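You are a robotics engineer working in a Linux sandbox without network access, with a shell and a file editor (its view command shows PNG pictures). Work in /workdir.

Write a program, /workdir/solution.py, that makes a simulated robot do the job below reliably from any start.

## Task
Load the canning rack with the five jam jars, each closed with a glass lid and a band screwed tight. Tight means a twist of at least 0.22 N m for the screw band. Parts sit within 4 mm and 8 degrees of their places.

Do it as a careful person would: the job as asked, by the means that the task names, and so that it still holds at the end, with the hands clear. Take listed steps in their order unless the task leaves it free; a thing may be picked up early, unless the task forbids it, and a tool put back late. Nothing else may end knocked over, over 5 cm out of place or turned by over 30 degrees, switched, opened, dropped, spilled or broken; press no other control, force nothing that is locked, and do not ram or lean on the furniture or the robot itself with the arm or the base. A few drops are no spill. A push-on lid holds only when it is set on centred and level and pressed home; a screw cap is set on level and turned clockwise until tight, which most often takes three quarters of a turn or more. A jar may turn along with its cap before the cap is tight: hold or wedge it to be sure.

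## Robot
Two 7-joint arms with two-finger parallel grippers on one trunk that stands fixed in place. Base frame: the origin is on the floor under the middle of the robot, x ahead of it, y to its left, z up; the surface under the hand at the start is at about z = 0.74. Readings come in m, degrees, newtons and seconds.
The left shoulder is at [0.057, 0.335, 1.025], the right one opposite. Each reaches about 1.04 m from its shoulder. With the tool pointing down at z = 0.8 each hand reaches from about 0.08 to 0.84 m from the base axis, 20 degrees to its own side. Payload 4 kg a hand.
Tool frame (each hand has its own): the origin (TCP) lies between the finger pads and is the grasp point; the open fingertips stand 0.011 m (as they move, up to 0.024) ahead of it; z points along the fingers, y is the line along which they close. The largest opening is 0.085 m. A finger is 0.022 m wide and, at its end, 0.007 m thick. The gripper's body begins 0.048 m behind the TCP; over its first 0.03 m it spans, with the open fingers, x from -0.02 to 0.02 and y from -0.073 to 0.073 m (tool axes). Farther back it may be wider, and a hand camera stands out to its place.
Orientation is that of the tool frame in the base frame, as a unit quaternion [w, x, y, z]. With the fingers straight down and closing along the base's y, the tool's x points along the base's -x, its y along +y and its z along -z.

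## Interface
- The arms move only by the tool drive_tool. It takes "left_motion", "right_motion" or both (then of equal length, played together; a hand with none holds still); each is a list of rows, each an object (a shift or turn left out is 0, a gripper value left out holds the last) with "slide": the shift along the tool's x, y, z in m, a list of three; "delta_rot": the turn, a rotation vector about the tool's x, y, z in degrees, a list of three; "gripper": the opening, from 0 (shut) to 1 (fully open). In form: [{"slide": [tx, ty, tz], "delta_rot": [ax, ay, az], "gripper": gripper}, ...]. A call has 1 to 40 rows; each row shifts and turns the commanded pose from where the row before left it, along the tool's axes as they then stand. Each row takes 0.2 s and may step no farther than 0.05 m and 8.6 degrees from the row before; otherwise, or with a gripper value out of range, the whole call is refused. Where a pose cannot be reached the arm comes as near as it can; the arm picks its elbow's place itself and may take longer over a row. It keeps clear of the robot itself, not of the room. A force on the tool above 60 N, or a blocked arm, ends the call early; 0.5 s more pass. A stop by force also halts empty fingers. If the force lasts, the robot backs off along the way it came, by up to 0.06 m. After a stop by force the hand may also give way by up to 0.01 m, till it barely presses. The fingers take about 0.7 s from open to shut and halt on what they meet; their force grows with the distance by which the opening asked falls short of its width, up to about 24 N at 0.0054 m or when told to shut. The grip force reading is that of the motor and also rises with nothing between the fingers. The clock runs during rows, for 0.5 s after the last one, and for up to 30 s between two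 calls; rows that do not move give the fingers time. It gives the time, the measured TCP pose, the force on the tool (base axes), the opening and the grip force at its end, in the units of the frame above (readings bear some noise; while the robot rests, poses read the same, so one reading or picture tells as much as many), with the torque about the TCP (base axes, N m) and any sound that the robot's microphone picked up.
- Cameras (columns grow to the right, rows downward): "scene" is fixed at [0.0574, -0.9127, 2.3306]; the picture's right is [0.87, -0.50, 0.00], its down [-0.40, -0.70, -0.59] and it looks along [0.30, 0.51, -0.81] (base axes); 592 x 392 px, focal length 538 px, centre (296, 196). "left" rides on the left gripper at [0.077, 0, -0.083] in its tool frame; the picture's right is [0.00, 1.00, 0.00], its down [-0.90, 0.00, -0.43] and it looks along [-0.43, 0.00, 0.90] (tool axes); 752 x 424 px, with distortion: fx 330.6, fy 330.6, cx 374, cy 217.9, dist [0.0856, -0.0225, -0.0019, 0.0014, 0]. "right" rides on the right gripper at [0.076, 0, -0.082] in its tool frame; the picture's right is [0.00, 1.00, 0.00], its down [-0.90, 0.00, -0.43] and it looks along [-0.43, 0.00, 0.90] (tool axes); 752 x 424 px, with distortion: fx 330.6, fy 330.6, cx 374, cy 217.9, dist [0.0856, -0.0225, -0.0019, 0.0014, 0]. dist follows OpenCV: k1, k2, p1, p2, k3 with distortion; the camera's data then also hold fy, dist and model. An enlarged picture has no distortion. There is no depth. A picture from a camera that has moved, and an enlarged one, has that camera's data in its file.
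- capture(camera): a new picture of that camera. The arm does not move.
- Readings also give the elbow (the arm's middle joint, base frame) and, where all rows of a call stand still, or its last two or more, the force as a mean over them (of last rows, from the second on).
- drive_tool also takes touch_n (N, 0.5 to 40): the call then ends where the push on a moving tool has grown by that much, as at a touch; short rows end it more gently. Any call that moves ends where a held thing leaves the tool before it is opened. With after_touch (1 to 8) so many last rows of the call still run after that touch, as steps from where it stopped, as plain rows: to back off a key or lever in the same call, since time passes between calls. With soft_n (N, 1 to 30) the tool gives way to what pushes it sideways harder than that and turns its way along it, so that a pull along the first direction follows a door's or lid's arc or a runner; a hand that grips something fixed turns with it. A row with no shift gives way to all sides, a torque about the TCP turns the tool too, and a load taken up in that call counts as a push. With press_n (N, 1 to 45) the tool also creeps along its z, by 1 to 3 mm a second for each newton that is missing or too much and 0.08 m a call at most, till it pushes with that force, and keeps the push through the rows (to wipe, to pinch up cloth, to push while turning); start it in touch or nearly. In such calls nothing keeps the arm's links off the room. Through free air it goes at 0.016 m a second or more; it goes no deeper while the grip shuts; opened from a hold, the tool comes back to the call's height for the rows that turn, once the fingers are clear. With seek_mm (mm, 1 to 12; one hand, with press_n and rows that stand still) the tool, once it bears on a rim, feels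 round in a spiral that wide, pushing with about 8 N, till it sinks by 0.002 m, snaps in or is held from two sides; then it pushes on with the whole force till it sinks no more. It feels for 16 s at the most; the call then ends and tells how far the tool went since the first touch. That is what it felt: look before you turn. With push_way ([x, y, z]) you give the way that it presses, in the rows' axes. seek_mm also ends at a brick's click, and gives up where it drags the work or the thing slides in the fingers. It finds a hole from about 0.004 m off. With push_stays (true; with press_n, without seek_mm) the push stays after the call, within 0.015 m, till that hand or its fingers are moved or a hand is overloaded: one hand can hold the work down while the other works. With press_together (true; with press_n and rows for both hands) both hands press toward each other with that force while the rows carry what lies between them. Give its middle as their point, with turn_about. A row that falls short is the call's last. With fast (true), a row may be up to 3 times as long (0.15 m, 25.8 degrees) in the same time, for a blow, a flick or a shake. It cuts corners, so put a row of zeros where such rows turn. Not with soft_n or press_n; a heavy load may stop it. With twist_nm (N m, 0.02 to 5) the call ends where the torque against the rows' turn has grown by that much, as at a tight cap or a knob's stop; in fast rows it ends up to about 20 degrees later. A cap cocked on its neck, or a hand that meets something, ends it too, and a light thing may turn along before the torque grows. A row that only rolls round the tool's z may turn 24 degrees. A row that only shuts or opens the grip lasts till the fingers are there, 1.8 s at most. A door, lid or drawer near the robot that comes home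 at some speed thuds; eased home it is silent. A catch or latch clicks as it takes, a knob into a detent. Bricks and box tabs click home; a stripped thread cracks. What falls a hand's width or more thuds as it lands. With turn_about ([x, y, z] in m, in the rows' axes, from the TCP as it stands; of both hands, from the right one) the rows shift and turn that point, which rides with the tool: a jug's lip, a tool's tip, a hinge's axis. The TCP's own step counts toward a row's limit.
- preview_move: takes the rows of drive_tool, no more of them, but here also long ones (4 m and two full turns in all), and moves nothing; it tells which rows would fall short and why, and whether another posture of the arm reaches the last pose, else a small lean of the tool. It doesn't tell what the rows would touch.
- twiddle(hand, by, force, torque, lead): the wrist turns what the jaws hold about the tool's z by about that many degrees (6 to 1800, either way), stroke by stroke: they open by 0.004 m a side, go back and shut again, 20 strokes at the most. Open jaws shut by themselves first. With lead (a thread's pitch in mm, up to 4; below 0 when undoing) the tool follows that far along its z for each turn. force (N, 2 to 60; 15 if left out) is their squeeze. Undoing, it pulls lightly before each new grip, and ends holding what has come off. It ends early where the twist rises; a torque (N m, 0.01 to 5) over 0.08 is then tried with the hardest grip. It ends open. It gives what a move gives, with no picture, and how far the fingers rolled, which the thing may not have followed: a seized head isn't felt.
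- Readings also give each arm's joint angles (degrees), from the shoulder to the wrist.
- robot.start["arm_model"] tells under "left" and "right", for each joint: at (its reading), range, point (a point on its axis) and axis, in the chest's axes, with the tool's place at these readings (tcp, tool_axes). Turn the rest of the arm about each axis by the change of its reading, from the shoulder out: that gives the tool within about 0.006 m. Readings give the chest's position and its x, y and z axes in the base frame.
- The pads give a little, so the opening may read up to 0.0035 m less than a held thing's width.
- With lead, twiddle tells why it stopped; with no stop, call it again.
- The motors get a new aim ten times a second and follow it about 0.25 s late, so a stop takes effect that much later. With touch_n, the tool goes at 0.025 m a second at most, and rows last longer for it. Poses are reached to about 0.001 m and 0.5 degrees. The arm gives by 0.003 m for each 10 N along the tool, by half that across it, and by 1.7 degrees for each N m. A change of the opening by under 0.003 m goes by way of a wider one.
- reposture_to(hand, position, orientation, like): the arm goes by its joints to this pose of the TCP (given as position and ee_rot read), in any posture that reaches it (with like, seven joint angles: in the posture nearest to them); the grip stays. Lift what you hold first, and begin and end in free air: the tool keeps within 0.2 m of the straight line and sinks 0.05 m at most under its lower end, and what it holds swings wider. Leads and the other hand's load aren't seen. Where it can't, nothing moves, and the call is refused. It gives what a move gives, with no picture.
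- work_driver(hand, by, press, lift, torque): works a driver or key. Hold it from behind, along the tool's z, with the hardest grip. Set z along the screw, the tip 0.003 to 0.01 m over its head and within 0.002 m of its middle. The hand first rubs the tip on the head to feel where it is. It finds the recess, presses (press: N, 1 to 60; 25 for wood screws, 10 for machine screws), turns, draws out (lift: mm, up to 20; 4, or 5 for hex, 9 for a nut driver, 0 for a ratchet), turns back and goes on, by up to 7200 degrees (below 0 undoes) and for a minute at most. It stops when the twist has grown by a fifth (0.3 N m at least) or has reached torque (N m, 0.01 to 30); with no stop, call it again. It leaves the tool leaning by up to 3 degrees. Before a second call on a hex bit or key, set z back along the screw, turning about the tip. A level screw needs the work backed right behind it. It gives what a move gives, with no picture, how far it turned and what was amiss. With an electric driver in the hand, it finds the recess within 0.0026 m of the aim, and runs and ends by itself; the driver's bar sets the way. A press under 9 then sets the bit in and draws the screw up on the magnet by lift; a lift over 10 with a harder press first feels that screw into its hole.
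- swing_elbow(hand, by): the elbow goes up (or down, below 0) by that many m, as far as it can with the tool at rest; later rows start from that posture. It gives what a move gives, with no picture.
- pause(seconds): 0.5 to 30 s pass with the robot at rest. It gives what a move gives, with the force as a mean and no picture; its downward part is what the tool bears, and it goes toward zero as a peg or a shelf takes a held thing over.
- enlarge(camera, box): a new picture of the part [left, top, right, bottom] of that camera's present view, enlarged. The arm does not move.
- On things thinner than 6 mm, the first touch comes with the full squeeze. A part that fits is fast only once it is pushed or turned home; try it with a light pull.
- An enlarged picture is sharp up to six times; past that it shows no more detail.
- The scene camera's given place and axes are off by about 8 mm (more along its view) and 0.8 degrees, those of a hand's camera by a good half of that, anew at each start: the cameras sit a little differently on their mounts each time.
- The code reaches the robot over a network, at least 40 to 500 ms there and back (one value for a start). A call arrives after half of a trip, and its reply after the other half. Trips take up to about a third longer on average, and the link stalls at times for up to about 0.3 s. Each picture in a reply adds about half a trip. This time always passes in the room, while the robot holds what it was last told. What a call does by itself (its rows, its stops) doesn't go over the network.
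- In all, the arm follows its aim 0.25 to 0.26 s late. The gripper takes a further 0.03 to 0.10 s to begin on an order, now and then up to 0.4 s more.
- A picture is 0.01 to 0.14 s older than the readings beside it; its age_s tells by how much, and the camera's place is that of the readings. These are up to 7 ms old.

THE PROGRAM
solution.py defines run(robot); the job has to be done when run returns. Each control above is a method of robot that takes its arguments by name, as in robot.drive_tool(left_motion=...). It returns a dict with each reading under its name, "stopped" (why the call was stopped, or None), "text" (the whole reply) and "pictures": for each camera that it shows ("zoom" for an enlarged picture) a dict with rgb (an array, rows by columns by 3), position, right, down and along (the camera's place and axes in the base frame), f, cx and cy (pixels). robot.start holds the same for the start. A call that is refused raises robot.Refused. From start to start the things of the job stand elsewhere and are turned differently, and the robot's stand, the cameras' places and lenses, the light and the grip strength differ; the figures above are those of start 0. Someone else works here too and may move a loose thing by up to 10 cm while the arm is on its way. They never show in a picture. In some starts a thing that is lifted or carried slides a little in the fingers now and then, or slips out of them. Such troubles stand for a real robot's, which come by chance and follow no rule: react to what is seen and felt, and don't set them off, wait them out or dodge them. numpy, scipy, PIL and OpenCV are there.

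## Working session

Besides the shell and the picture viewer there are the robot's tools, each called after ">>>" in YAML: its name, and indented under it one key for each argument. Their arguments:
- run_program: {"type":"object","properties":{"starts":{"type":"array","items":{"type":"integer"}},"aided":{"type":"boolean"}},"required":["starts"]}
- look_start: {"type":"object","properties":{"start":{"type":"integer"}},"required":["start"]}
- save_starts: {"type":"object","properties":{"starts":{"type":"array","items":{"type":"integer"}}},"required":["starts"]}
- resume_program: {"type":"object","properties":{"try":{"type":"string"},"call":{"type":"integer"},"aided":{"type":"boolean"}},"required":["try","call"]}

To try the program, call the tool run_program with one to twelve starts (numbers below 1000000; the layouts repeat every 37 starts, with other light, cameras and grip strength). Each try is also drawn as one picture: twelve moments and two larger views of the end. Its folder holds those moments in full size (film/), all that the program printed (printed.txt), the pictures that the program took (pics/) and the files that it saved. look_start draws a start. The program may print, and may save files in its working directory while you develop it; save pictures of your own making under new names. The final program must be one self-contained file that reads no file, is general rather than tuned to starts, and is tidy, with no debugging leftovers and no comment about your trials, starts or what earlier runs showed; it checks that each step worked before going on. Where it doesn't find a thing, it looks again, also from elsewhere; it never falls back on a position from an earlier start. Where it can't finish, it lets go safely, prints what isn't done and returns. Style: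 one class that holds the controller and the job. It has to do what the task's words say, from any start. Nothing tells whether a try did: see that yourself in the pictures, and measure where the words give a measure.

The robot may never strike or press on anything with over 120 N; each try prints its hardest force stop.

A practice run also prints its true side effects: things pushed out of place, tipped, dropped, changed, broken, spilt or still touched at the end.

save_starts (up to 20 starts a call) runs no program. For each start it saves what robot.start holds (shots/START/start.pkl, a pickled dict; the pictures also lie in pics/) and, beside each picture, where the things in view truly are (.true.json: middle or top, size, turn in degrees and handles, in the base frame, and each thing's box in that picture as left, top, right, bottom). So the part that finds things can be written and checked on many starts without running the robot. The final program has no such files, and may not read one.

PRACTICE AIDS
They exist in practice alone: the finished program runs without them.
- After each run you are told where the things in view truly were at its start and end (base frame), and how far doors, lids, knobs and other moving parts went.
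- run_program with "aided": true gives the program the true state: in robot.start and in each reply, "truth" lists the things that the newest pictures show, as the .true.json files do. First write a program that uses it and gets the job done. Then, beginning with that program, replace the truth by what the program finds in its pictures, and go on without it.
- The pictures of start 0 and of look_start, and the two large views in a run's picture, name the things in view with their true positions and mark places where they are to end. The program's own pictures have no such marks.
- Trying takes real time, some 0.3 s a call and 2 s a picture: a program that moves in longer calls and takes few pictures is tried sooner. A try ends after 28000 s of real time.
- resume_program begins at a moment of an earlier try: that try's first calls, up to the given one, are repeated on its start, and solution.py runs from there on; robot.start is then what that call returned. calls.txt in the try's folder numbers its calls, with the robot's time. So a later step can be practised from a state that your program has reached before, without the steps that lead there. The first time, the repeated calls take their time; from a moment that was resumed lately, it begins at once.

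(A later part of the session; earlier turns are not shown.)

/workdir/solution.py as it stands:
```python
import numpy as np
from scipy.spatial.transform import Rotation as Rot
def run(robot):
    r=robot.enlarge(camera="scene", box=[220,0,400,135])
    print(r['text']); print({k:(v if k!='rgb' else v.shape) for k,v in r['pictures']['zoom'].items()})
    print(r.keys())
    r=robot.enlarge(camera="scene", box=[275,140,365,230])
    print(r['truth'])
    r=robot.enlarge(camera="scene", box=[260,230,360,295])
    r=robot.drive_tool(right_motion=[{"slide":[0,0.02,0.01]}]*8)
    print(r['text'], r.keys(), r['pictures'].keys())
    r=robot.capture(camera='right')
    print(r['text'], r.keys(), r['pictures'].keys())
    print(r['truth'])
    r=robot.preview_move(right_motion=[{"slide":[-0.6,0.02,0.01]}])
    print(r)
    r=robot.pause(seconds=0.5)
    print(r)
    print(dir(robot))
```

```bash
cd /workdir; ls -R runs/003_start2 | head -50; cut -c1-900 runs/003_start2/printed.txt; cat runs/003_start2/calls.txt
```

```text
runs/003_start2:
calls.txt
film
film.png
pics
printed.txt
solution.py

runs/003_start2/film:
00_0s.png
01_0s.png
02_0s.png
03_0s.png
04_0s.png
05_0s.png
06_4s.png
07_4s.png
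08_4s.png
09_4s.png
10_4s.png
11_4s.png

runs/003_start2/pics:
000_left.json
000_left.png
000_right.json
000_right.png
000_scene.json
000_scene.png
001_zoom.json
001_zoom.png
002_zoom.json
002_zoom.png
003_zoom.json
003_zoom.png
005_right.json
005_right.png
2.90 times; it has an f, cx and cy of its own
{'position': array([ 0.204 , -0.1488,  2.2118]), 'right': array([ 0.36 , -0.933,  0.   ]), 'down': array([-0.8924, -0.3443, -0.2916]), 'along': array([ 0.2721,  0.105 , -0.9565]), 'f': 1563.7, 'cx': 255.3, 'cy': 569.1, 'age_s': 0.041, 'rgb': (392, 592, 3)}
dict_keys(['stopped', 'text', '2.90 times; it has an f, cx and cy of its own', 'truth', 'pictures'])
[{'name': 'canning rack', 'centre': [0.679, -0.036, 0.757], 'size': [0.214, 0.214, 0.034], 'yaw': 175.0, 'tilt': 0, 'foot_top_z': [0.74, 0.774]}, {'name': 'apricot jam jar', 'centre': [0.501, 0.115, 0.783], 'size': [0.054, 0.054, 0.086], 'yaw': 150.0, 'tilt': 0, 'foot_top_z': [0.74, 0.826]}, {'name': 'glass jar lid', 'centre': [0.498, -0.074, 0.748], 'size': [0.046, 0.046, 0.016], 'yaw': -108.0, 'tilt': 0, 'foot_top_z': [0.74, 0.756]}, {'name': 'apricot jam jar', 'centre': [0.411, 0.155, 0.783], 'size': [0.054, 0.054, 0.086], 'yaw': 84.0, 'tilt': 0, 'foot_top_z': [0.74, 0.826]}, {'name': 'glass jar lid', 'centre': [0.494, -0.283, 0.748], 'size': [0.046, 0.046, 0.016], 'yaw': 80.0, 'tilt': 0, 'foot_top_z': [0.74, 0.756]}, {'name': 'apricot jam jar', 'centre': [0.732, 0.168, 0.783], 'size': [0.054, 0.054, 0.086], 'yaw': -17.0, 'tilt': 0, 'foot_top_z': [0.74, 0.826]}, {'name': 'glass jar li
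t: 2.9
left_position: [0.4327, 0.1564, 1.0718]
left_ee_rot: [0.0, -0.001, 1.0, 0.0]
left_contact_force: [-0.8, 0.1, 0.5]
left_wrist_torque: [0.02, 0.01, -0.01]
left_opening: 0.085
left_finger_force: 0.0
left_joint angles: [-1.7, 17.3, -36.4, 84.7, 10.3, 81.3, 144.9]
left_elbow: [0.1815, 0.342, 1.4299]
right_position: [0.5234, -0.188, 0.9392]
right_ee_rot: [0.0, 0.0, 1.0, -0.001]
right_contact_force: [-0.8, -0.5, 0.0]
right_wrist_torque: [0.02, -0.02, 0.0]
right_opening: 0.0852
right_finger_force: 0.0
right_joint angles: [-17.2, 44.1, -62.9, 86.6, 40.2, 74.2, 129.6]
right_elbow: [0.3343, -0.4245, 1.3305]
right joints allow a turn about the tool's z of: [360.0, -60.0]
chest position: [-0.0002, -0.0001, 1.0248]
chest axes: [[1.0, 0.0, 0.0], [0.0, 1.0, 0.0], [0.0, 0.0, 1.0]] dict_keys(['stopped', 'text', 't', 'left_position', 'left_ee_rot', 'left_contact_force', 'left_wrist_torque', 'left_opening', 'left_finger_force', 'left_joint angles', 'left_elbow', 'right_position', 'right_ee_rot', 'right_contact_force', 'right_wrist_torque', 'right_opening', 'right_finger_force', 'right_joint angles', 'right_elbow', "right joints allow a turn about the tool's z of", 'chest position', 'chest axes', 'truth', 'pictures']) dict_keys([])
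taken dict_keys(['stopped', 'text', 'taken', 'truth', 'pictures']) dict_keys(['right'])
[{'name': 'canning rack', 'centre': [0.679, -0.036, 0.757], 'size': [0.214, 0.214, 0.034], 'yaw': 175.0, 'tilt': 0, 'foot_top_z': [0.74, 0.774]}, {'name': 'apricot jam jar', 'centre': [0.501, 0.115, 0.783], 'size': [0.054, 0.054, 0.086], 'yaw': 150.0, 'tilt': 0, 'foot_top_z': [0.74, 0.826]}, {'name': 'glass jar lid', 'centre': [0.498, -0.074, 0.748], 'size': [0.046, 0.046, 0.016], 'yaw': -108.0, 'tilt': 0, 'foot_top_z': [0.74, 0.756]}, {'name': 'apricot jam jar', 'centre': [0.411, 0.155, 0.783], 'size': [0.054, 0.054, 0.086], 'yaw': 84.0, 'tilt': 0, 'foot_top_z': [0.74, 0.826]}, {'name': 'glass jar lid', 'centre': [0.494, -0.283, 0.748], 'size': [0.046, 0.046, 0.016], 'yaw': 80.0, 'tilt': 0, 'foot_top_z': [0.74, 0.756]}, {'name': 'apricot jam jar', 'centre': [0.732, 0.168, 0.783], 'size': [0.054, 0.054, 0.086], 'yaw': -17.0, 'tilt': 0, 'foot_top_z': [0.74, 0.826]}, {'name': 'glass jar li
{'stopped': None, 'text': 'right hand would fall short: row 1 (row 1: joint 4 at its end (1 is at the shoulder); short by 0.376 m and 0.0 degrees; no clear posture reaches the last pose from here)', 'right hand would fall short': 'row 1 (row 1: joint 4 at its end (1 is at the shoulder); short by 0.376 m and 0.0 degrees; no clear posture reaches the last pose from here)', 'truth': [{'name': 'canning rack', 'centre': [0.679, -0.036, 0.757], 'size': [0.214, 0.214, 0.034], 'yaw': 175.0, 'tilt': 0, 'foot_top_z': [0.74, 0.774]}, {'name': 'apricot jam jar', 'centre': [0.501, 0.115, 0.783], 'size': [0.054, 0.054, 0.086], 'yaw': 150.0, 'tilt': 0, 'foot_top_z': [0.74, 0.826]}, {'name': 'glass jar lid', 'centre': [0.498, -0.074, 0.748], 'size': [0.046, 0.046, 0.016], 'yaw': -108.0, 'tilt': 0, 'foot_top_z': [0.74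, 0.756]}, {'name': 'apricot jam jar', 'centre': [0.411, 0.155, 0.783], 'size': [0.054, 
{'stopped': None, 'text': 't: 4.3\nleft_position: [0.4327, 0.1563, 1.0719]\nleft_ee_rot: [0.0, -0.001, 1.0, 0.0]\nleft_contact_force: [-0.4, 0.0, -0.4]\nleft_mean force: [0.03, -0.04, -0.05]\nleft_wrist_torque: [0.01, 0.0, 0.03]\nleft_opening: 0.085\nleft_finger_force: 0.0\nleft_joint angles: [-1.7, 17.3, -36.4, 84.7, 10.3, 81.3, 144.9]\nleft_elbow: [0.1811, 0.3416, 1.4267]\nright_position: [0.5231, -0.1876, 0.9393]\nright_ee_rot: [0.001, 0.0, 1.0, 0.0]\nright_contact_force: [-1.2, -0.3, -1.1]\nright_mean force: [-0.09, -0.27, 0.16]\nright_wrist_torque: [0.02, 0.01, 0.01]\nright_opening: 0.0852\nright_finger_force: 0.0\nright_joint angles: [-17.3, 44.1, -63.0, 86.7, 40.2, 74.0, 129.7]\nright_elbow: [0.3343, -0.4245, 1.3305]\nchest position: [-0.0002, -0.0001, 1.0248]\nchest axes: [[1.0, 0.0, 0.0], [0.0, 1.0, 0.0], [0.0, 0.0, 1.0]]', 't': 4.3, 'left_position': [0.4327, 0.1563, 1.0719], 'l
['Refused', '__class__', '__delattr__', '__dict__', '__dir__', '__doc__', '__eq__', '__firstlineno__', '__format__', '__ge__', '__getattr__', '__getattribute__', '__getstate__', '__gt__', '__hash__', '__init__', '__init_subclass__', '__le__', '__lt__', '__module__', '__ne__', '__new__', '__reduce__', '__reduce_ex__', '__repr__', '__setattr__', '__sizeof__', '__static_attributes__', '__str__', '__subclasshook__', '__weakref__', '_answer', '_n', 'start']
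1 0.1 s enlarge
2 0.3 s enlarge
3 0.5 s enlarge
4 2.9 s drive_tool
5 3.0 s capture
6 3.2 s preview_move
7 4.3 s pause
```

```bash
cd /workdir; python3 -c "
from PIL import Image
import numpy as np
a=[Image.open(f'runs/003_start2/pics/00{i}_zoom.png') for i in (1,2,3)]
W=Image.new('RGB',(1776,784)); W.paste(a[0].resize((1184,784),Image.LANCZOS),(0,0)); W.paste(a[1],(1184,0)); W.paste(a[2],(1184,392)); W.save('tmp/a.png')"
```

```text
(no output)
```

View /workdir/tmp/a.png

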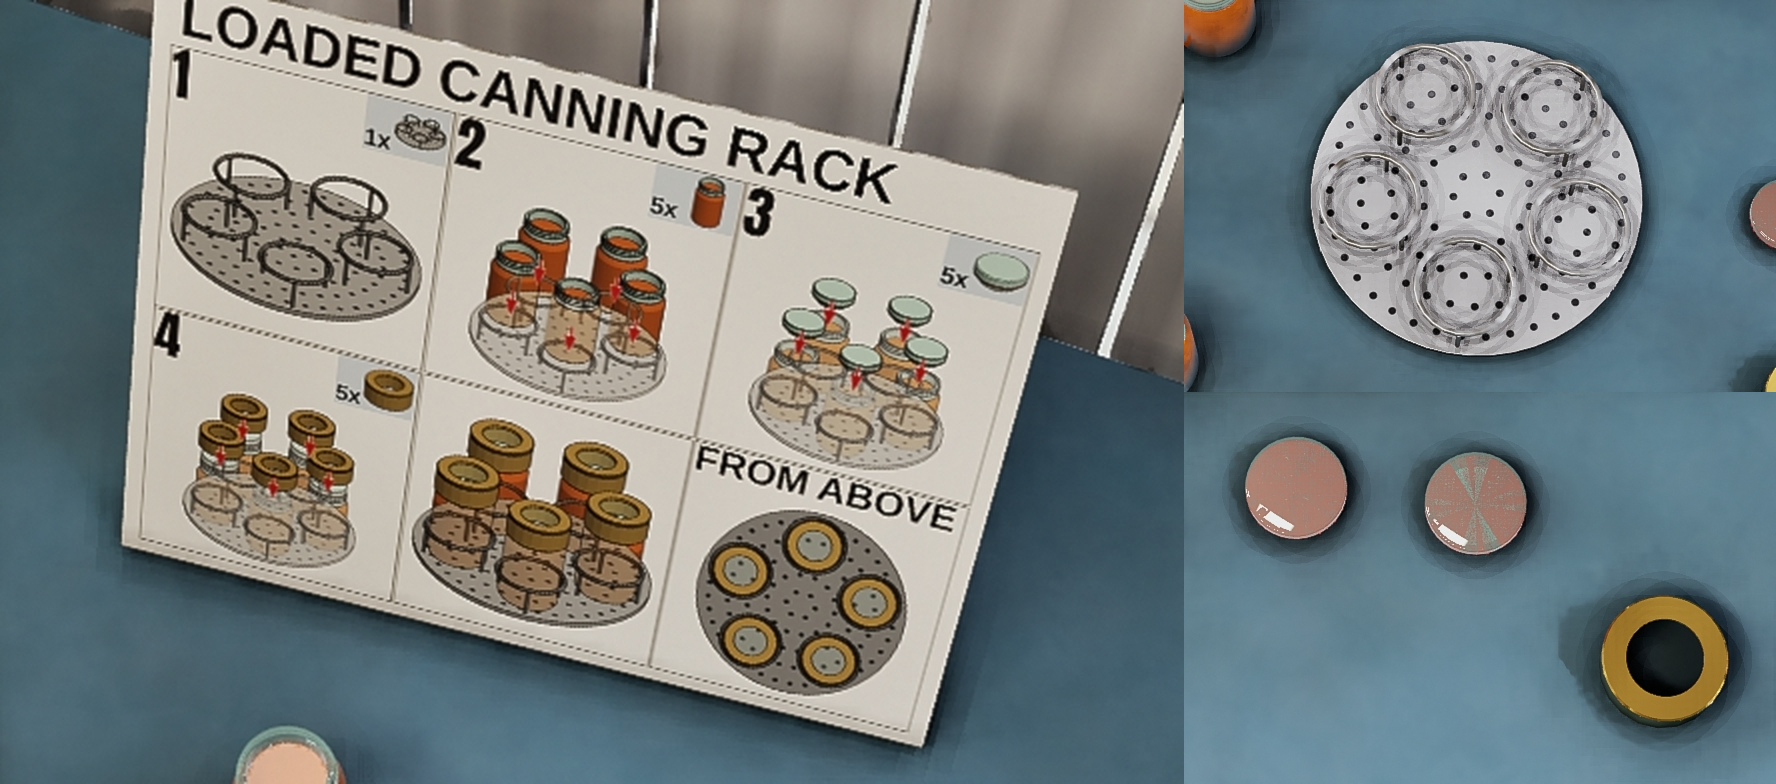

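```bash
cd /workdir; mkdir -p dev; cat > dev/lib.py <<'E'
import numpy as np, pickle, cv2
from scipy.spatial.transform import Rotation as Rot
np.set_printoptions(precision=4, suppress=True, linewidth=200)
DOWN=np.array([[-1.,0,0],[0,1,0],[0,0,-1]])
def down(yaw=0,pitch=0,roll=0):
    return DOWN@Rot.from_euler('ZYX',[yaw,pitch,roll],degrees=True).as_matrix()
def q2m(q): return Rot.from_quat([q[1],q[2],q[3],q[0]]).as_matrix()
def m2q(R):
    q=Rot.from_matrix(R).as_quat(); return [float(q[3]),float(q[0]),float(q[1]),float(q[2])]
class B:
    def __init__(s,robot):
        s.r=robot; s.s=robot.start; s.truth=robot.start.get('truth'); s.log=[]
        if 'left_position' not in s.s: s.s=robot.pause(seconds=0.5)
        s.cmd={h:s.pose(h) for h in('left','right')}
    def pose(s,h): return np.array(s.s[h+'_position']),q2m(s.s[h+'_ee_rot'])
    def sync(s,h): s.cmd[h]=s.pose(h)
    def rows(s,h,p=None,R=None,g=None,v=0.04,w=8,n=None):
        p0,R0=s.cmd[h]
        p=p0 if p is None else np.array(p,float); R=R0 if R is None else R
        rv=Rot.from_matrix(R0.T@R).as_rotvec(degrees=True)
        n=n or max(1,int(np.ceil(max(np.linalg.norm(p-p0)/v,np.linalg.norm(rv)/w))))
        out=[]
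        for i in range(n):
            Ri=R0@Rot.from_rotvec(rv*i/n,degrees=True).as_matrix()
            row={'slide':(Ri.T@(p-p0)/n).tolist(),'delta_rot':(rv/n).tolist()}
            if g is not None: row['gripper']=float(np.clip(g/0.085,0,1))
            out.append(row)
        s.cmd[h]=(p,R); return out
    def drive(s,h,rows,**kw):
        for i in range(0,len(rows),40):
            s.s=s.r.drive_tool(**{h+'_motion':rows[i:i+40]},**kw)
            if s.s['stopped']: s.sync(h); break
        return s.s
    def move(s,h,p=None,R=None,g=None,v=0.04,w=8,n=None,**kw):
        return s.drive(h,s.rows(h,p,R,g,v,w,n),**kw)
    def grip(s,h,g): return s.drive(h,[{'gripper':float(np.clip(g/0.085,0,1))}])
    def pause(s,t=0.5): s.s=s.r.pause(seconds=t); return s.s
    def show(s,h,tag=''):
        p,R=s.pose(h); e=Rot.from_matrix(s.cmd[h][1].T@R).as_rotvec(degrees=True)
        print(tag,'t',s.s['t'],h[0],p,'err',np.round((p-s.cmd[h][0])*1000,1),np.round(e,1),'F',s.s.get(h+'_mean force',s.s[h+'_contact_force']),'T',s.s[h+'_wrist_torque'],'o',s.s[h+'_opening'],s.s[h+'_finger_force'],s.s['stopped'] or '',[l for l in s.s['text'].split('\n') if not l.startswith(('t:','left_','right_','chest','left joints','right joints'))] or '')
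    def cap(s,h,tag=''):
        r=s.r.capture(camera=h); s.truth=r.get('truth'); pic=r['pictures'][h]
        s.log.append(dict(tag=tag,cam=h,pic=pic,truth=s.truth,state={k:v for k,v in s.s.items() if k not in('pictures','truth')})); return pic
    def zoom(s,h,box,tag=''):
        r=s.r.enlarge(camera=h,box=[int(b) for b in box]); s.truth=r.get('truth'); pic=r['pictures']['zoom']
        s.log.append(dict(tag=tag,cam=h,pic=pic,truth=s.truth,state={k:v for k,v in s.s.items() if k not in('pictures','truth')})); return pic
    def zoomat(s,h,P,half,tag='',pic=None):
        pic=pic or s.cap(h); d=np.array(P)-pic['position']; z=d@pic['along']
        u=pic['f']*(d@pic['right'])/z+pic['cx']; v=pic['f']*(d@pic['down'])/z+pic['cy']; k=pic['f']*half/z
        H,W=pic['rgb'].shape[:2]
        return s.zoom(h,[max(0,u-k*W/H),max(0,v-k),min(W,u+k*W/H),min(H,v+k)],tag)
    def things(s,n): return [t for t in s.truth if t['name'].endswith(n)]
    def save(s): pickle.dump(s.log,open('log.pkl','wb'))
E
cat > dev/e1.py <<'E'
def run(robot):
    b=B(robot)
    rack=np.array([0.679,-0.036,0.744])
    h='right'
    b.move('left',[0.4,0.35,1.1],down())
    # commanded pose persistence
    for i in range(4):
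        b.move(h,b.cmd[h][0]+[0.02,0.05,-0.01]); b.show(h,'step'); b.pause(); b.show(h,'pause')
    for i in range(3):
        b.move(h,b.cmd[h][0]+[0.0005,0,0]); b.show(h,'tiny')
    for yaw,pitch,z in [(0,0,0.9),(60,15,0.9),(120,0,0.88),(180,25,0.92),(240,0,0.9),(120,25,0.95),(0,25,0.9)]:
        R=down(yaw,pitch)
        cam=R@np.array([0.076,0,-0.082]); al=R@np.array([-0.3,0,0.95])
        k=(z+cam[2]-0.744)/-al[2]
        p=rack-al*k-cam
        b.move(h,p,R); b.show(h,'view'); b.pause(); b.show(h,'view'); print(b.s['right_joint angles']); b.cap(h,'rack')
    b.zoomat('scene',b.pose(h)[0]+[0,0,0.08],0.2)
    # side views
    b.move(h,[0.42,-0.07,0.83],down(-50,-35)); b.show(h)
    pic=b.cap(h,'side')
    b.zoomat(h,[0.501,0.115,0.783],0.06,pic=pic)
    b.zoomat(h,[0.475,0.005,0.75],0.04,pic=pic)
    b.move(h,[0.42,-0.07,0.83],down(30,-45)); b.show(h)
    pic=b.cap(h,'side')
    b.zoomat(h,[0.736,-0.226,0.75],0.04,pic=pic)
    b.zoomat(h,[0.624,-0.276,0.75],0.04,pic=pic)
    b.zoomat(h,rack,0.08,pic=pic)
    b.save()
E
cat dev/lib.py dev/e1.py > solution.py
```

```text
(no output)
```

>>> run_program:
  starts: [2]
  aided: true

```text
start 2: the program ran to its end; ended at 47 s after 44 calls; force stops 0; side effects: none; picture: runs/004_start2/film.png
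truly, at the start (base frame, m): canning rack middle [0.679, -0.036, 0.757], turned 175.0 degrees; apricot jam jar middle [0.501, 0.115, 0.783], turned 150.0 degrees; glass jar lid middle [0.498, -0.074, 0.748], turned -108.0 degrees; apricot jam jar middle [0.411, 0.155, 0.783], turned 84.0 degrees; glass jar lid middle [0.494, -0.283, 0.748], turned 80.0 degrees; apricot jam jar middle [0.732, 0.168, 0.783], turned -17.0 degrees; glass jar lid middle [0.483, -0.497, 0.748], turned 72.0 degrees; apricot jam jar middle [0.571, 0.21, 0.783], turned 8.0 degrees; glass jar lid middle [0.475, 0.005, 0.748], turned -6.0 degrees; apricot jam jar middle [0.665, 0.457, 0.783], turned -61.0 degrees; glass jar lid middle [0.736, -0.226, 0.748], turned -64.0 degrees; screw band middle [0.666, -0.366, 0.752], turned -111.0 degrees; screw band middle [0.624, -0.276, 0.752], turned 84.0 degrees; screw band middle [0.46, -0.178, 0.752], turned 151.0 degrees; screw band middle [0.407, -0.312, 0.752], turned -105.0 degrees; screw band middle [0.911, -0.334, 0.752], turned -35.0 degrees
truly, at the end (base frame, m): canning rack middle [0.679, -0.036, 0.757], turned 175.0 degrees; apricot jam jar middle [0.501, 0.115, 0.783], turned 150.0 degrees; glass jar lid middle [0.498, -0.074, 0.748], turned -108.0 degrees; apricot jam jar middle [0.411, 0.155, 0.783], turned 84.0 degrees; glass jar lid middle [0.494, -0.283, 0.748], turned 80.0 degrees; apricot jam jar middle [0.732, 0.168, 0.783], turned -17.0 degrees; glass jar lid middle [0.483, -0.497, 0.748], turned 72.0 degrees; apricot jam jar middle [0.571, 0.21, 0.783], turned 8.0 degrees; glass jar lid middle [0.475, 0.005, 0.748], turned -6.0 degrees; apricot jam jar middle [0.665, 0.457, 0.783], turned -61.0 degrees; glass jar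 lid middle [0.736, -0.226, 0.748], turned -64.0 degrees; screw band middle [0.666, -0.366, 0.752], turned -111.0 degrees; screw band middle [0.624, -0.276, 0.752], turned 84.0 degrees; screw band middle [0.46, -0.178, 0.752], turned 151.0 degrees; screw band middle [0.407, -0.312, 0.752], turned -105.0 degrees; screw band middle [0.911, -0.334, 0.752], turned -35.0 degrees

[15.2, 67.9, -53.3, 29.6, 48.1, 93.0, 141.5]
view t 18.7 r [ 0.6992 -0.0706  0.9   ] err [-0.3  0.9  0. ] [-0.  -0.1  0.1] F [0.4, -0.6, 0.6] T [-0.01, -0.01, -0.02] o 0.0852 0.0  
view t 19.8 r [ 0.6994 -0.071   0.9004] err [-0.1  0.5  0.4] [-0.1 -0.1 -0.1] F [-0.27, 0.13, 0.01] T [-0.03, 0.0, -0.04] o 0.0852 0.0  
[10.1, 72.5, -53.1, 16.7, 35.3, 98.5, 94.6]
view t 22.3 r [ 0.6755 -0.0413  0.8796] err [ 0.1  0.9 -0.4] [-0.  -0.2  0.3] F [0.3, -0.5, -0.6] T [0.01, 0.03, -0.01] o 0.0852 0.0  
view t 23.4 r [ 0.6755 -0.0409  0.88  ] err [0.1 1.3 0. ] [ 0.1 -0.1 -0. ] F [-0.05, 0.03, -0.18] T [0.02, 0.04, 0.0] o 0.0852 0.0  
[15.3, 65.7, -41.4, 34.9, 37.2, 87.1, 22.4]
view t 26.2 r [ 0.6087 -0.0367  0.9201] err [ 1.  -0.7  0.1] [-0.1 -0.2  0.1] F [0.2, -0.7, 0.1] T [0.02, 0.0, 0.05] o 0.0852 0.1  
view t 27.3 r [ 0.6082 -0.0359  0.9202] err [0.5 0.1 0.2] [-0.2 -0.2  0.2] F [0.04, 0.11, -0.22] T [0.01, -0.01, -0.01] o 0.0852 0.1  
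[21.8, 37.7, -22.1, 85.8, 41.6, 45.2, -64.0]
view t 30.0 r [ 0.6775 -0.035   0.9009] err [-1.1  0.3  0.9] [-0.1  0.1 -0.1] F [-0.5, 0.9, -0.6] T [-0.02, -0.01, -0.02] o 0.0852 0.1  
view t 31.1 r [ 0.6779 -0.0357  0.901 ] err [-0.7 -0.4  1. ] [-0.1  0.1  0. ] F [-0.2, -0.16, 0.38] T [0.0, -0.01, -0.02] o 0.0852 0.1  
[21.4, 62.9, -17.8, 30.0, 15.8, 88.4, -90.2]
view t 35.3 r [ 0.641  -0.1017  0.9494] err [-0.4 -0.6 -0.6] [0.  0.1 0.1] F [-0.8, 0.7, 0.0] T [-0.02, -0.01, -0.01] o 0.0852 0.1  
view t 36.5 r [ 0.6409 -0.1013  0.9496] err [-0.5 -0.2 -0.4] [-0.1  0.2  0.2] F [-0.19, 0.09, 0.02] T [-0.02, -0.01, 0.0] o 0.0852 0.0  
[-16.5, 48.3, -57.6, 79.0, 31.4, 50.8, 21.4]
view t 39.3 r [ 0.6924 -0.0691  0.9252] err [-55.3 -33.1  25.2] [-25.8  -0.   54.7] F [-0.5, 0.1, 0.0] T [-0.02, 0.01, 0.0] o 0.0852 0.1  ['right hand out of reach, approached as far as the arm can: row 8 (row 8: joint 4 at its end (1 is at the shoulder); short by 0.006 m and 4.0 degrees)']
view t 40.5 r [ 0.6926 -0.0692  0.9255] err [-55.1 -33.2  25.5] [-25.8  -0.   54.7] F [-0.02, 0.19, 0.12] T [0.02, 0.01, 0.01] o 0.0852 0.0  
[10.3, 75.7, -64.1, 5.1, 37.6, 106.9, 98.2]
 t 44.1 r [0.502  0.1955 0.8561] err [ 82.  265.5  26.1] [34.6 -0.5 49.5] F [0.2, -0.5, 0.2] T [0.02, 0.04, 0.02] o 0.0852 0.0  
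 t 46.0 r [0.5012 0.1977 0.8549] err [ 81.2 267.7  24.9] [-2.4  8.2 -4.4] F [0.3, -0.6, 0.1] T [-0.03, -0.02, 0.0] o 0.0852 0.1  ['right hand out of reach, approached as far as the arm can: row 3 (row 3: the arm would meet the other arm; short by 0.0 m and 7.0 degrees)']
```

```bash
cd /workdir; d=$(ls -d runs/* | tail -1); cat $d/printed.txt; ls $d $d/pics
```

```text
step t 3.4 r [ 0.5428 -0.2969  1.0091] err [-0.1 -0.3 -0.9] [0.  0.1 0. ] F [-0.1, 0.9, -0.1] T [-0.01, 0.02, -0.02] o 0.0852 0.2  
pause t 4.5 r [ 0.5427 -0.2972  1.0096] err [-0.2 -0.6 -0.4] [0. 0. 0.] F [0.2, 0.09, 0.01] T [0.02, -0.03, 0.02] o 0.0852 0.0  
step t 5.6 r [ 0.5631 -0.2468  0.998 ] err [ 0.2 -0.2 -2. ] [ 0.1  0.2 -0. ] F [1.3, 0.6, 0.4] T [0.0, 0.03, 0.01] o 0.0852 0.0  
pause t 6.7 r [ 0.5628 -0.2471  0.9986] err [-0.1 -0.5 -1.4] [0. 0. 0.] F [0.02, -0.05, 0.06] T [-0.04, -0.03, -0.02] o 0.0852 0.0  
step t 7.7 r [ 0.583  -0.1976  0.9897] err [ 0.1 -1.  -0.3] [0.1 0.1 0.1] F [-0.3, 0.2, 0.2] T [0.01, 0.01, 0.01] o 0.0852 0.1  
pause t 8.9 r [ 0.5827 -0.1971  0.9902] err [-0.2 -0.5  0.2] [0. 0. 0.] F [0.11, -0.27, -0.06] T [0.0, 0.02, 0.02] o 0.0852 0.1  
step t 9.9 r [ 0.6044 -0.1472  0.9802] err [ 1.5 -0.6  0.2] [ 0.1  0.1 -0. ] F [0.3, -0.2, 0.1] T [0.01, 0.05, 0.01] o 0.0852 0.1  
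pause t 11.1 r [ 0.6042 -0.1467  0.9802] err [ 1.3 -0.1  0.2] [0. 0. 0.] F [-0.11, -0.28, 0.21] T [-0.01, -0.01, -0.01] o 0.0852 0.1  
tiny t 11.9 r [ 0.6042 -0.1467  0.9802] err [ 0.8 -0.1  0.2] [0. 0. 0.] F [0.6, -0.2, -0.3] T [-0.01, 0.0, 0.04] o 0.0852 0.0  
tiny t 12.7 r [ 0.6051 -0.1464  0.9801] err [1.2 0.2 0.1] [0. 0. 0.] F [-0.1, 0.1, 0.4] T [0.03, -0.02, -0.02] o 0.0852 0.0  
tiny t 13.6 r [ 0.6051 -0.1465  0.9801] err [0.7 0.1 0.1] [0. 0. 0.] F [-0.3, -0.3, -0.4] T [-0.01, 0.0, 0.0] o 0.0852 0.0  
view t 15.1 r [ 0.6797 -0.0374  0.8994] err [-0.1 -1.4 -0.6] [0.1 0.1 0. ] F [-0.5, 1.6, -0.4] T [0.0, 0.02, -0.01] o 0.0852 0.0  
view t 16.2 r [ 0.6796 -0.0372  0.8999] err [-0.2 -1.2 -0.1] [ 0.  -0.1  0. ] F [0.04, -0.04, 0.02] T [0.0, 0.01, 0.01] o 0.0852 0.1  
[15.2, 67.9, -53.3, 29.6, 48.1, 93.0, 141.5]
view t 18.7 r [ 0.6992 -0.0706  0.9   ] err [-0.3  0.9  0. ] [-0.  -0.1  0.1] F [0.4, -0.6, 0.6] T [-0.01, -0.01, -0.02] o 0.0852 0.0  
view t 19.8 r [ 0.6994 -0.071   0.9004] err [-0.1  0.5  0.4] [-0.1 -0.1 -0.1] F [-0.27, 0.13, 0.01] T [-0.03, 0.0, -0.04] o 0.0852 0.0  
[10.1, 72.5, -53.1, 16.7, 35.3, 98.5, 94.6]
view t 22.3 r [ 0.6755 -0.0413  0.8796] err [ 0.1  0.9 -0.4] [-0.  -0.2  0.3] F [0.3, -0.5, -0.6] T [0.01, 0.03, -0.01] o 0.0852 0.0  
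view t 23.4 r [ 0.6755 -0.0409  0.88  ] err [0.1 1.3 0. ] [ 0.1 -0.1 -0. ] F [-0.05, 0.03, -0.18] T [0.02, 0.04, 0.0] o 0.0852 0.0  
[15.3, 65.7, -41.4, 34.9, 37.2, 87.1, 22.4]
view t 26.2 r [ 0.6087 -0.0367  0.9201] err [ 1.  -0.7  0.1] [-0.1 -0.2  0.1] F [0.2, -0.7, 0.1] T [0.02, 0.0, 0.05] o 0.0852 0.1  
view t 27.3 r [ 0.6082 -0.0359  0.9202] err [0.5 0.1 0.2] [-0.2 -0.2  0.2] F [0.04, 0.11, -0.22] T [0.01, -0.01, -0.01] o 0.0852 0.1  
[21.8, 37.7, -22.1, 85.8, 41.6, 45.2, -64.0]
view t 30.0 r [ 0.6775 -0.035   0.9009] err [-1.1  0.3  0.9] [-0.1  0.1 -0.1] F [-0.5, 0.9, -0.6] T [-0.02, -0.01, -0.02] o 0.0852 0.1  
view t 31.1 r [ 0.6779 -0.0357  0.901 ] err [-0.7 -0.4  1. ] [-0.1  0.1  0. ] F [-0.2, -0.16, 0.38] T [0.0, -0.01, -0.02] o 0.0852 0.1  
[21.4, 62.9, -17.8, 30.0, 15.8, 88.4, -90.2]
view t 35.3 r [ 0.641  -0.1017  0.9494] err [-0.4 -0.6 -0.6] [0.  0.1 0.1] F [-0.8, 0.7, 0.0] T [-0.02, -0.01, -0.01] o 0.0852 0.1  
view t 36.5 r [ 0.6409 -0.1013  0.9496] err [-0.5 -0.2 -0.4] [-0.1  0.2  0.2] F [-0.19, 0.09, 0.02] T [-0.02, -0.01, 0.0] o 0.0852 0.0  
[-16.5, 48.3, -57.6, 79.0, 31.4, 50.8, 21.4]
view t 39.3 r [ 0.6924 -0.0691  0.9252] err [-55.3 -33.1  25.2] [-25.8  -0.   54.7] F [-0.5, 0.1, 0.0] T [-0.02, 0.01, 0.0] o 0.0852 0.1  ['right hand out of reach, approached as far as the arm can: row 8 (row 8: joint 4 at its end (1 is at the shoulder); short by 0.006 m and 4.0 degrees)']
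view t 40.5 r [ 0.6926 -0.0692  0.9255] err [-55.1 -33.2  25.5] [-25.8  -0.   54.7] F [-0.02, 0.19, 0.12] T [0.02, 0.01, 0.01] o 0.0852 0.0  
[10.3, 75.7, -64.1, 5.1, 37.6, 106.9, 98.2]
 t 44.1 r [0.502  0.1955 0.8561] err [ 82.  265.5  26.1] [34.6 -0.5 49.5] F [0.2, -0.5, 0.2] T [0.02, 0.04, 0.02] o 0.0852 0.0  
 t 46.0 r [0.5012 0.1977 0.8549] err [ 81.2 267.7  24.9] [-2.4  8.2 -4.4] F [0.3, -0.6, 0.1] T [-0.03, -0.02, 0.0] o 0.0852 0.1  ['right hand out of reach, approached as far as the arm can: row 3 (row 3: the arm would meet the other arm; short by 0.0 m and 7.0 degrees)']
runs/004_start2:
calls.txt
film
film.png
log.pkl
pics
printed.txt
solution.py

runs/004_start2/pics:
000_left.json
000_left.png
000_right.json
000_right.png
000_scene.json
000_scene.png
018_right.json
018_right.png
021_right.json
021_right.png
025_right.json
025_right.png
029_right.json
029_right.png
032_right.json
032_right.png
036_right.json
036_right.png
040_right.json
040_right.png
041_scene.json
041_scene.png
042_zoom.json
042_zoom.png
044_right.json
044_right.png
045_zoom.json
045_zoom.png
046_zoom.json
046_zoom.png
049_right.json
049_right.png
050_zoom.json
050_zoom.png
051_zoom.json
051_zoom.png
052_zoom.json
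052_zoom.png
```

```bash
cd /workdir; cat > dev/mont.py <<'E'
import sys
from PIL import Image, ImageDraw
out,cols,*fs=sys.argv[1:]; cols=int(cols)
sc=1
if fs[0].startswith('x'): sc=float(fs.pop(0)[1:])
ims=[Image.open(f).convert('RGB') for f in fs]
ims=[i.resize((int(i.width*sc),int(i.height*sc)),Image.LANCZOS) for i in ims]
w=max(i.width for i in ims); h=max(i.height for i in ims)
W=Image.new('RGB',(w*cols,h*((len(ims)+cols-1)//cols)))
for k,i in enumerate(ims):
    ImageDraw.Draw(i).text((3,3),fs[k].split('/')[-1],fill=(255,255,0)); W.paste(i,(w*(k%cols),h*(k//cols)))
W.save(out)
E
cd runs/004_start2/pics; python3 ../../../dev/mont.py /workdir/tmp/a.png 2 018_right.png 025_right.png 029_right.png 042_zoom.png
```

```text
(no output)
```

View /workdir/tmp/a.png

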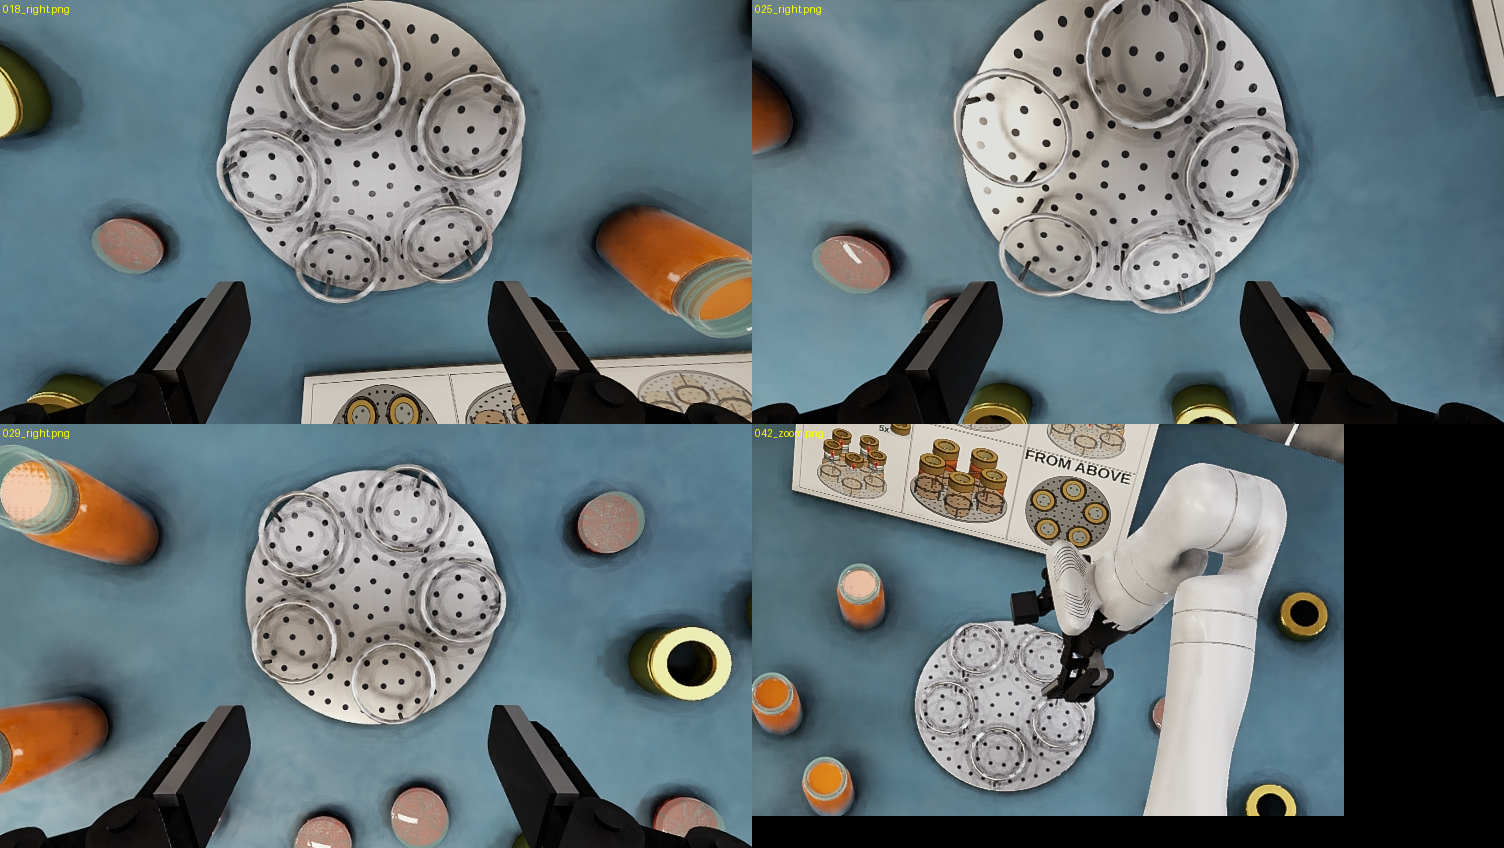

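```bash
cd /workdir; cat > dev/vis.py <<'E'
import numpy as np, cv2, pickle
from scipy.spatial.transform import Rotation as Rot
np.set_printoptions(precision=4, suppress=True, linewidth=200)
class Cam:
    def __init__(s,pic,corr=np.zeros(6)):
        s.rgb=pic['rgb']; R=np.array([pic['right'],pic['down'],pic['along']]).T
        u,_,vt=np.linalg.svd(R); R=u@vt
        s.p=np.array(pic['position'])+R@corr[:3]; s.R=R@Rot.from_rotvec(corr[3:]).as_matrix()
        s.f=pic['f']; s.fy=pic.get('fy',s.f); s.cx=pic['cx']; s.cy=pic['cy']; s.d=np.array(pic.get('dist',np.zeros(5)),float)
        s.K=np.array([[s.f,0,s.cx],[0,s.fy,s.cy],[0,0,1]])
    def proj(s,P):
        q=(np.asarray(P)-s.p)@s.R; x=q[...,0]/q[...,2]; y=q[...,1]/q[...,2]; k1,k2,p1,p2,k3=s.d
        r2=np.minimum(x*x+y*y,2.5); k=1+k1*r2+k2*r2**2+k3*r2**3
        return np.stack([s.f*(x*k+2*p1*x*y+p2*(r2+2*x*x))+s.cx, s.fy*(y*k+p1*(r2+2*y*y)+2*p2*x*y)+s.cy],-1)
    def ray(s,uv):
        n=cv2.undistortPoints(np.asarray(uv,float).reshape(-1,1,2),s.K,s.d).reshape(-1,2)
        return np.c_[n,np.ones(len(n))]@s.R.T
    def hit(s,uv,z):
        r=s.ray(uv); return s.p+r*((z-s.p[2])/r[:,2:3])
    def top(s,c,half,res):
        a=np.arange(-half,half+res/2,res); X,Y=np.meshgrid(c[0]+a,c[1]+a)
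        uv=s.proj(np.stack([X,Y,np.full_like(X,c[2])],-1)).astype(np.float32)
        return cv2.remap(s.rgb,uv[...,0],uv[...,1],cv2.INTER_CUBIC)
def q2m(q): return Rot.from_quat([q[1],q[2],q[3],q[0]]).as_matrix()
E
cat > tmp/t1.py <<'E'
import sys; sys.path.insert(0,'dev')
from vis import *
from PIL import Image
from scipy.optimize import least_squares
from scipy.spatial import cKDTree
L=[l for l in pickle.load(open('runs/004_start2/log.pkl','rb')) if l['tag']=='rack']
c=np.array([0.679,-0.036,0.744])
for l in L:
    R=q2m(l['state']['right_ee_rot']); print(R.T@(l['pic']['position']-l['state']['right_position']), R.T@l['pic']['along'], l['pic']['age_s'])
for s in range(0,40,4):
    d=pickle.load(open(f'shots/{s}/start.pkl','rb'))
    for h in('left','right'):
        p=d['pictures'][h];R=q2m(d[h+'_ee_rot']); print(s,p['f'],p['cx'],p['cy'],p['dist'],R.T@(p['position']-d[h+'_position']),R.T@p['along'],d['pictures']['scene']['f'])
def dots(cam):
    res=0.0004; t=cam.top(c,0.12,res); g=t.mean(2).astype(np.float32)
    bg=cv2.medianBlur(g.astype(np.uint8),31).astype(np.float32)+1
    n,lab,st,ce=cv2.connectedComponentsWithStats((g/bg<0.62).astype(np.uint8))
    out=[]
    for i in range(1,n):
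        w,h,a=st[i,2:5]
        if 9<=w<=15 and 9<=h<=15 and abs(w-h)<=2 and a>0.7*w*h:
            P=np.r_[c[:2]-0.12+ce[i]*res,c[2]]
            if np.linalg.norm(P-c)<0.11: out.append(cam.proj(P))
    return np.array(out)
D=[dots(Cam(l['pic'])) for l in L]; print([len(d) for d in D])
def cost(x,th):
    P=[Cam(l['pic'],x[:6]).hit(d,x[6])[:,:2] for l,d in zip(L,D)]
    return P
best=None
for dx in np.arange(-.008,.009,.002):
  for dy in np.arange(-.008,.009,.002):
    x=np.r_[dx,dy,0,0,0,0,0.744]; P=cost(x,0); sc=sum(np.minimum(cKDTree(P[0]).query(p)[0],0.004).sum() for p in P[1:])
    if best is None or sc<best[0]: best=(sc,x)
x=best[1]
for th in(0.005,0.003,0.002):
    P=cost(x,0); M=[]
    for i in range(len(L)):
        for j in range(i):
            d,k=cKDTree(P[j]).query(P[i]); ok=np.where(d<th)[0]; M.append((i,j,ok,k[ok]))
    def f(x):
        C=[Cam(l['pic'],x[:6]) for l in L]
        return np.concatenate([(C[j].proj(C[i].hit(D[i][a],x[6]))-D[j][b]).ravel() for i,j,a,b in M if len(a)])
    r=least_squares(f,x,loss='soft_l1',f_scale=0.5,x_scale=0.001); x=r.x; print(x,np.std(r.fun),len(r.fun))
np.save('tmp/corr2.npy',x)
P=np.vstack(cost(x,0))
from scipy.cluster.hierarchy import fclusterdata
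lab=fclusterdata(P,0.003,'distance'); Q=np.array([P[lab==k].mean(0) for k in set(lab) if (lab==k).sum()>1]); 
cc=c[:2].copy()
rr=np.linalg.norm(Q-cc,axis=1); g=fclusterdata(rr[:,None],0.005,'distance')
cc=least_squares(lambda cc:np.concatenate([(lambda r:r-r.mean())(np.linalg.norm(Q[g==k]-cc,axis=1)) for k in set(g)]),cc).x; print(cc)
for k in set(g):
    d=Q[g==k]-cc; print(len(d),np.linalg.norm(d,axis=1).mean(),np.linalg.norm(d,axis=1).std(),np.round(np.sort((np.degrees(np.arctan2(d[:,1],d[:,0]))-175)%360),1))
ims=[np.mean([Cam(l['pic'],x[:6]).top(np.r_[cc,z],0.12,0.0004) for l in L],0).astype(np.uint8)[::-1] for z in (x[6],0.7725)]
Image.fromarray(np.hstack(ims)).save('tmp/a.png')
E
python3 tmp/t1.py
```

```text
[ 0.0767  0.0006 -0.0829] [-0.4295 -0.0002  0.9031] 0.048
[ 0.0772  0.0002 -0.0825] [-0.4317 -0.0023  0.902 ] 0.048
[ 0.0771 -0.0002 -0.0825] [-0.4314  0.0008  0.9022] 0.047
[ 0.0765 -0.0006 -0.0825] [-0.4291 -0.0008  0.9033] 0.024
[ 0.0767 -0.0003 -0.0828] [-0.43    0.0019  0.9028] 0.044
[ 0.0773 -0.0001 -0.083 ] [-0.4307 -0.001   0.9025] 0.05
[ 0.0773  0.0002 -0.0824] [-0.431  -0.0001  0.9024] 0.03
0 330.6 374.0 217.9 [ 0.0856 -0.0225 -0.0019  0.0014  0.    ] [ 0.0773  0.0001 -0.0837] [-0.431  -0.0003  0.9024] 538.5
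0 330.6 374.0 217.9 [ 0.0856 -0.0225 -0.0019  0.0014  0.    ] [ 0.0762 -0.0005 -0.0821] [-0.4314 -0.0009  0.9022] 538.5
4 330.6 374.0 217.9 [ 0.0856 -0.0225 -0.0019  0.0014  0.    ] [ 0.077   0.0006 -0.0838] [-0.4296 -0.0003  0.903 ] 538.5
4 330.6 374.0 217.9 [ 0.0856 -0.0225 -0.0019  0.0014  0.    ] [ 0.0767 -0.0004 -0.0825] [-0.429   0.0004  0.9033] 538.5
8 330.6 374.0 217.9 [ 0.0856 -0.0225 -0.0019  0.0014  0.    ] [ 0.0776  0.     -0.084 ] [-0.4309 -0.0005  0.9024] 538.5
8 330.6 374.0 217.9 [ 0.0856 -0.0225 -0.0019  0.0014  0.    ] [ 0.0761 -0.0005 -0.0825] [-0.4306 -0.0007  0.9026] 538.5
12 330.6 374.0 217.9 [ 0.0856 -0.0225 -0.0019  0.0014  0.    ] [ 0.0763 -0.0002 -0.0837] [-0.4287 -0.0012  0.9034] 538.5
12 330.6 374.0 217.9 [ 0.0856 -0.0225 -0.0019  0.0014  0.    ] [ 0.077   0.0002 -0.083 ] [-0.4281 -0.0001  0.9038] 538.5
16 330.6 374.0 217.9 [ 0.0856 -0.0225 -0.0019  0.0014  0.    ] [ 0.0761  0.0008 -0.084 ] [-0.4286  0.0006  0.9036] 473.2
16 330.6 374.0 217.9 [ 0.0856 -0.0225 -0.0019  0.0014  0.    ] [ 0.0773 -0.0004 -0.0826] [-0.4287  0.0013  0.9035] 473.2
20 330.6 374.0 217.9 [ 0.0856 -0.0225 -0.0019  0.0014  0.    ] [ 0.077   0.0006 -0.0836] [-0.43    0.0001  0.9029] 538.5
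20 330.6 374.0 217.9 [ 0.0856 -0.0225 -0.0019  0.0014  0.    ] [ 0.0773 -0.0003 -0.0827] [-0.4299  0.0002  0.9029] 538.5
24 330.6 374.0 217.9 [ 0.0856 -0.0225 -0.0019  0.0014  0.    ] [ 0.0762  0.0004 -0.0838] [-0.4307  0.0005  0.9024] 538.5
24 330.6 374.0 217.9 [ 0.0856 -0.0225 -0.0019  0.0014  0.    ] [ 0.0774  0.     -0.0825] [-0.4303  0.0008  0.9026] 538.5
28 330.6 374.0 217.9 [ 0.0856 -0.0225 -0.0019  0.0014  0.    ] [ 0.077   0.0007 -0.0836] [-0.4317  0.0004  0.902 ] 538.5
28 330.6 374.0 217.9 [ 0.0856 -0.0225 -0.0019  0.0014  0.    ] [ 0.0776 -0.0005 -0.0826] [-0.4315 -0.0001  0.9021] 538.5
32 330.6 374.0 217.9 [ 0.0856 -0.0225 -0.0019  0.0014  0.    ] [ 0.0769 -0.0009 -0.0841] [-0.4308  0.0005  0.9025] 538.5
32 330.6 374.0 217.9 [ 0.0856 -0.0225 -0.0019  0.0014  0.    ] [ 0.0763  0.0002 -0.0829] [-0.43    0.0011  0.9028] 538.5
36 330.6 374.0 217.9 [ 0.0856 -0.0225 -0.0019  0.0014  0.    ] [ 0.0772  0.0007 -0.084 ] [-0.4314  0.0003  0.9022] 538.5
36 330.6 374.0 217.9 [ 0.0856 -0.0225 -0.0019  0.0014  0.    ] [ 0.0768 -0.0006 -0.0829] [-0.4307  0.0006  0.9025] 538.5
[80, 91, 83, 91, 75, 96, 95]
[ 0.002   0.0009 -0.0009  0.0089  0.0002  0.0007  0.745 ] 0.1968542781323094 3014
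[ 0.002   0.0009 -0.0009  0.0089  0.0002  0.0007  0.745 ] 0.1968542781655915 3014
[ 0.002   0.0009 -0.0009  0.0089  0.0002  0.0007  0.745 ] 0.1968542781655915 3014
[ 0.6787 -0.0354]
37 0.0952981125296522 4.100854451836191e-05 [  9.9  19.5  28.9  38.4  47.9  57.4  66.8  76.2  85.8  95.2 104.7 114.2 123.6 133.1 142.6 152.1 161.6 171.1 180.5 189.9 199.5 208.9 218.4 227.9 237.4 246.8 256.3 265.8 275.2 284.7 294.2 303.6 313.1
 322.5 332.  341.5 351. ]
30 0.07521478699200294 3.762157815384781e-05 [  0.5  12.4  24.5  36.4  48.5  60.5  72.5  84.5  96.5 108.5 120.5 132.5 144.4 156.5 168.5 180.5 192.5 204.5 216.6 228.5 240.5 252.5 264.5 276.6 288.5 300.5 312.5 324.5 336.5 348.5]
21 0.055168020335186606 5.9496326645723424e-05 [  0.4  16.9  33.3  49.6  66.1  82.3  98.7 131.4 147.7 164.1 180.5 197.  213.2 229.6 246.  262.4 278.6 295.  311.4 327.8 344.1]
14 0.03511587545397734 6.464134772233242e-05 [  0.5  26.1  52.   77.6 103.3 129.1 154.9 180.6 206.2 232.  257.7 283.3 309.  334.8]
6 0.015048897063371603 1.911292714354746e-05 [  0.4  60.4 120.5 180.6 240.5 300.5]
```

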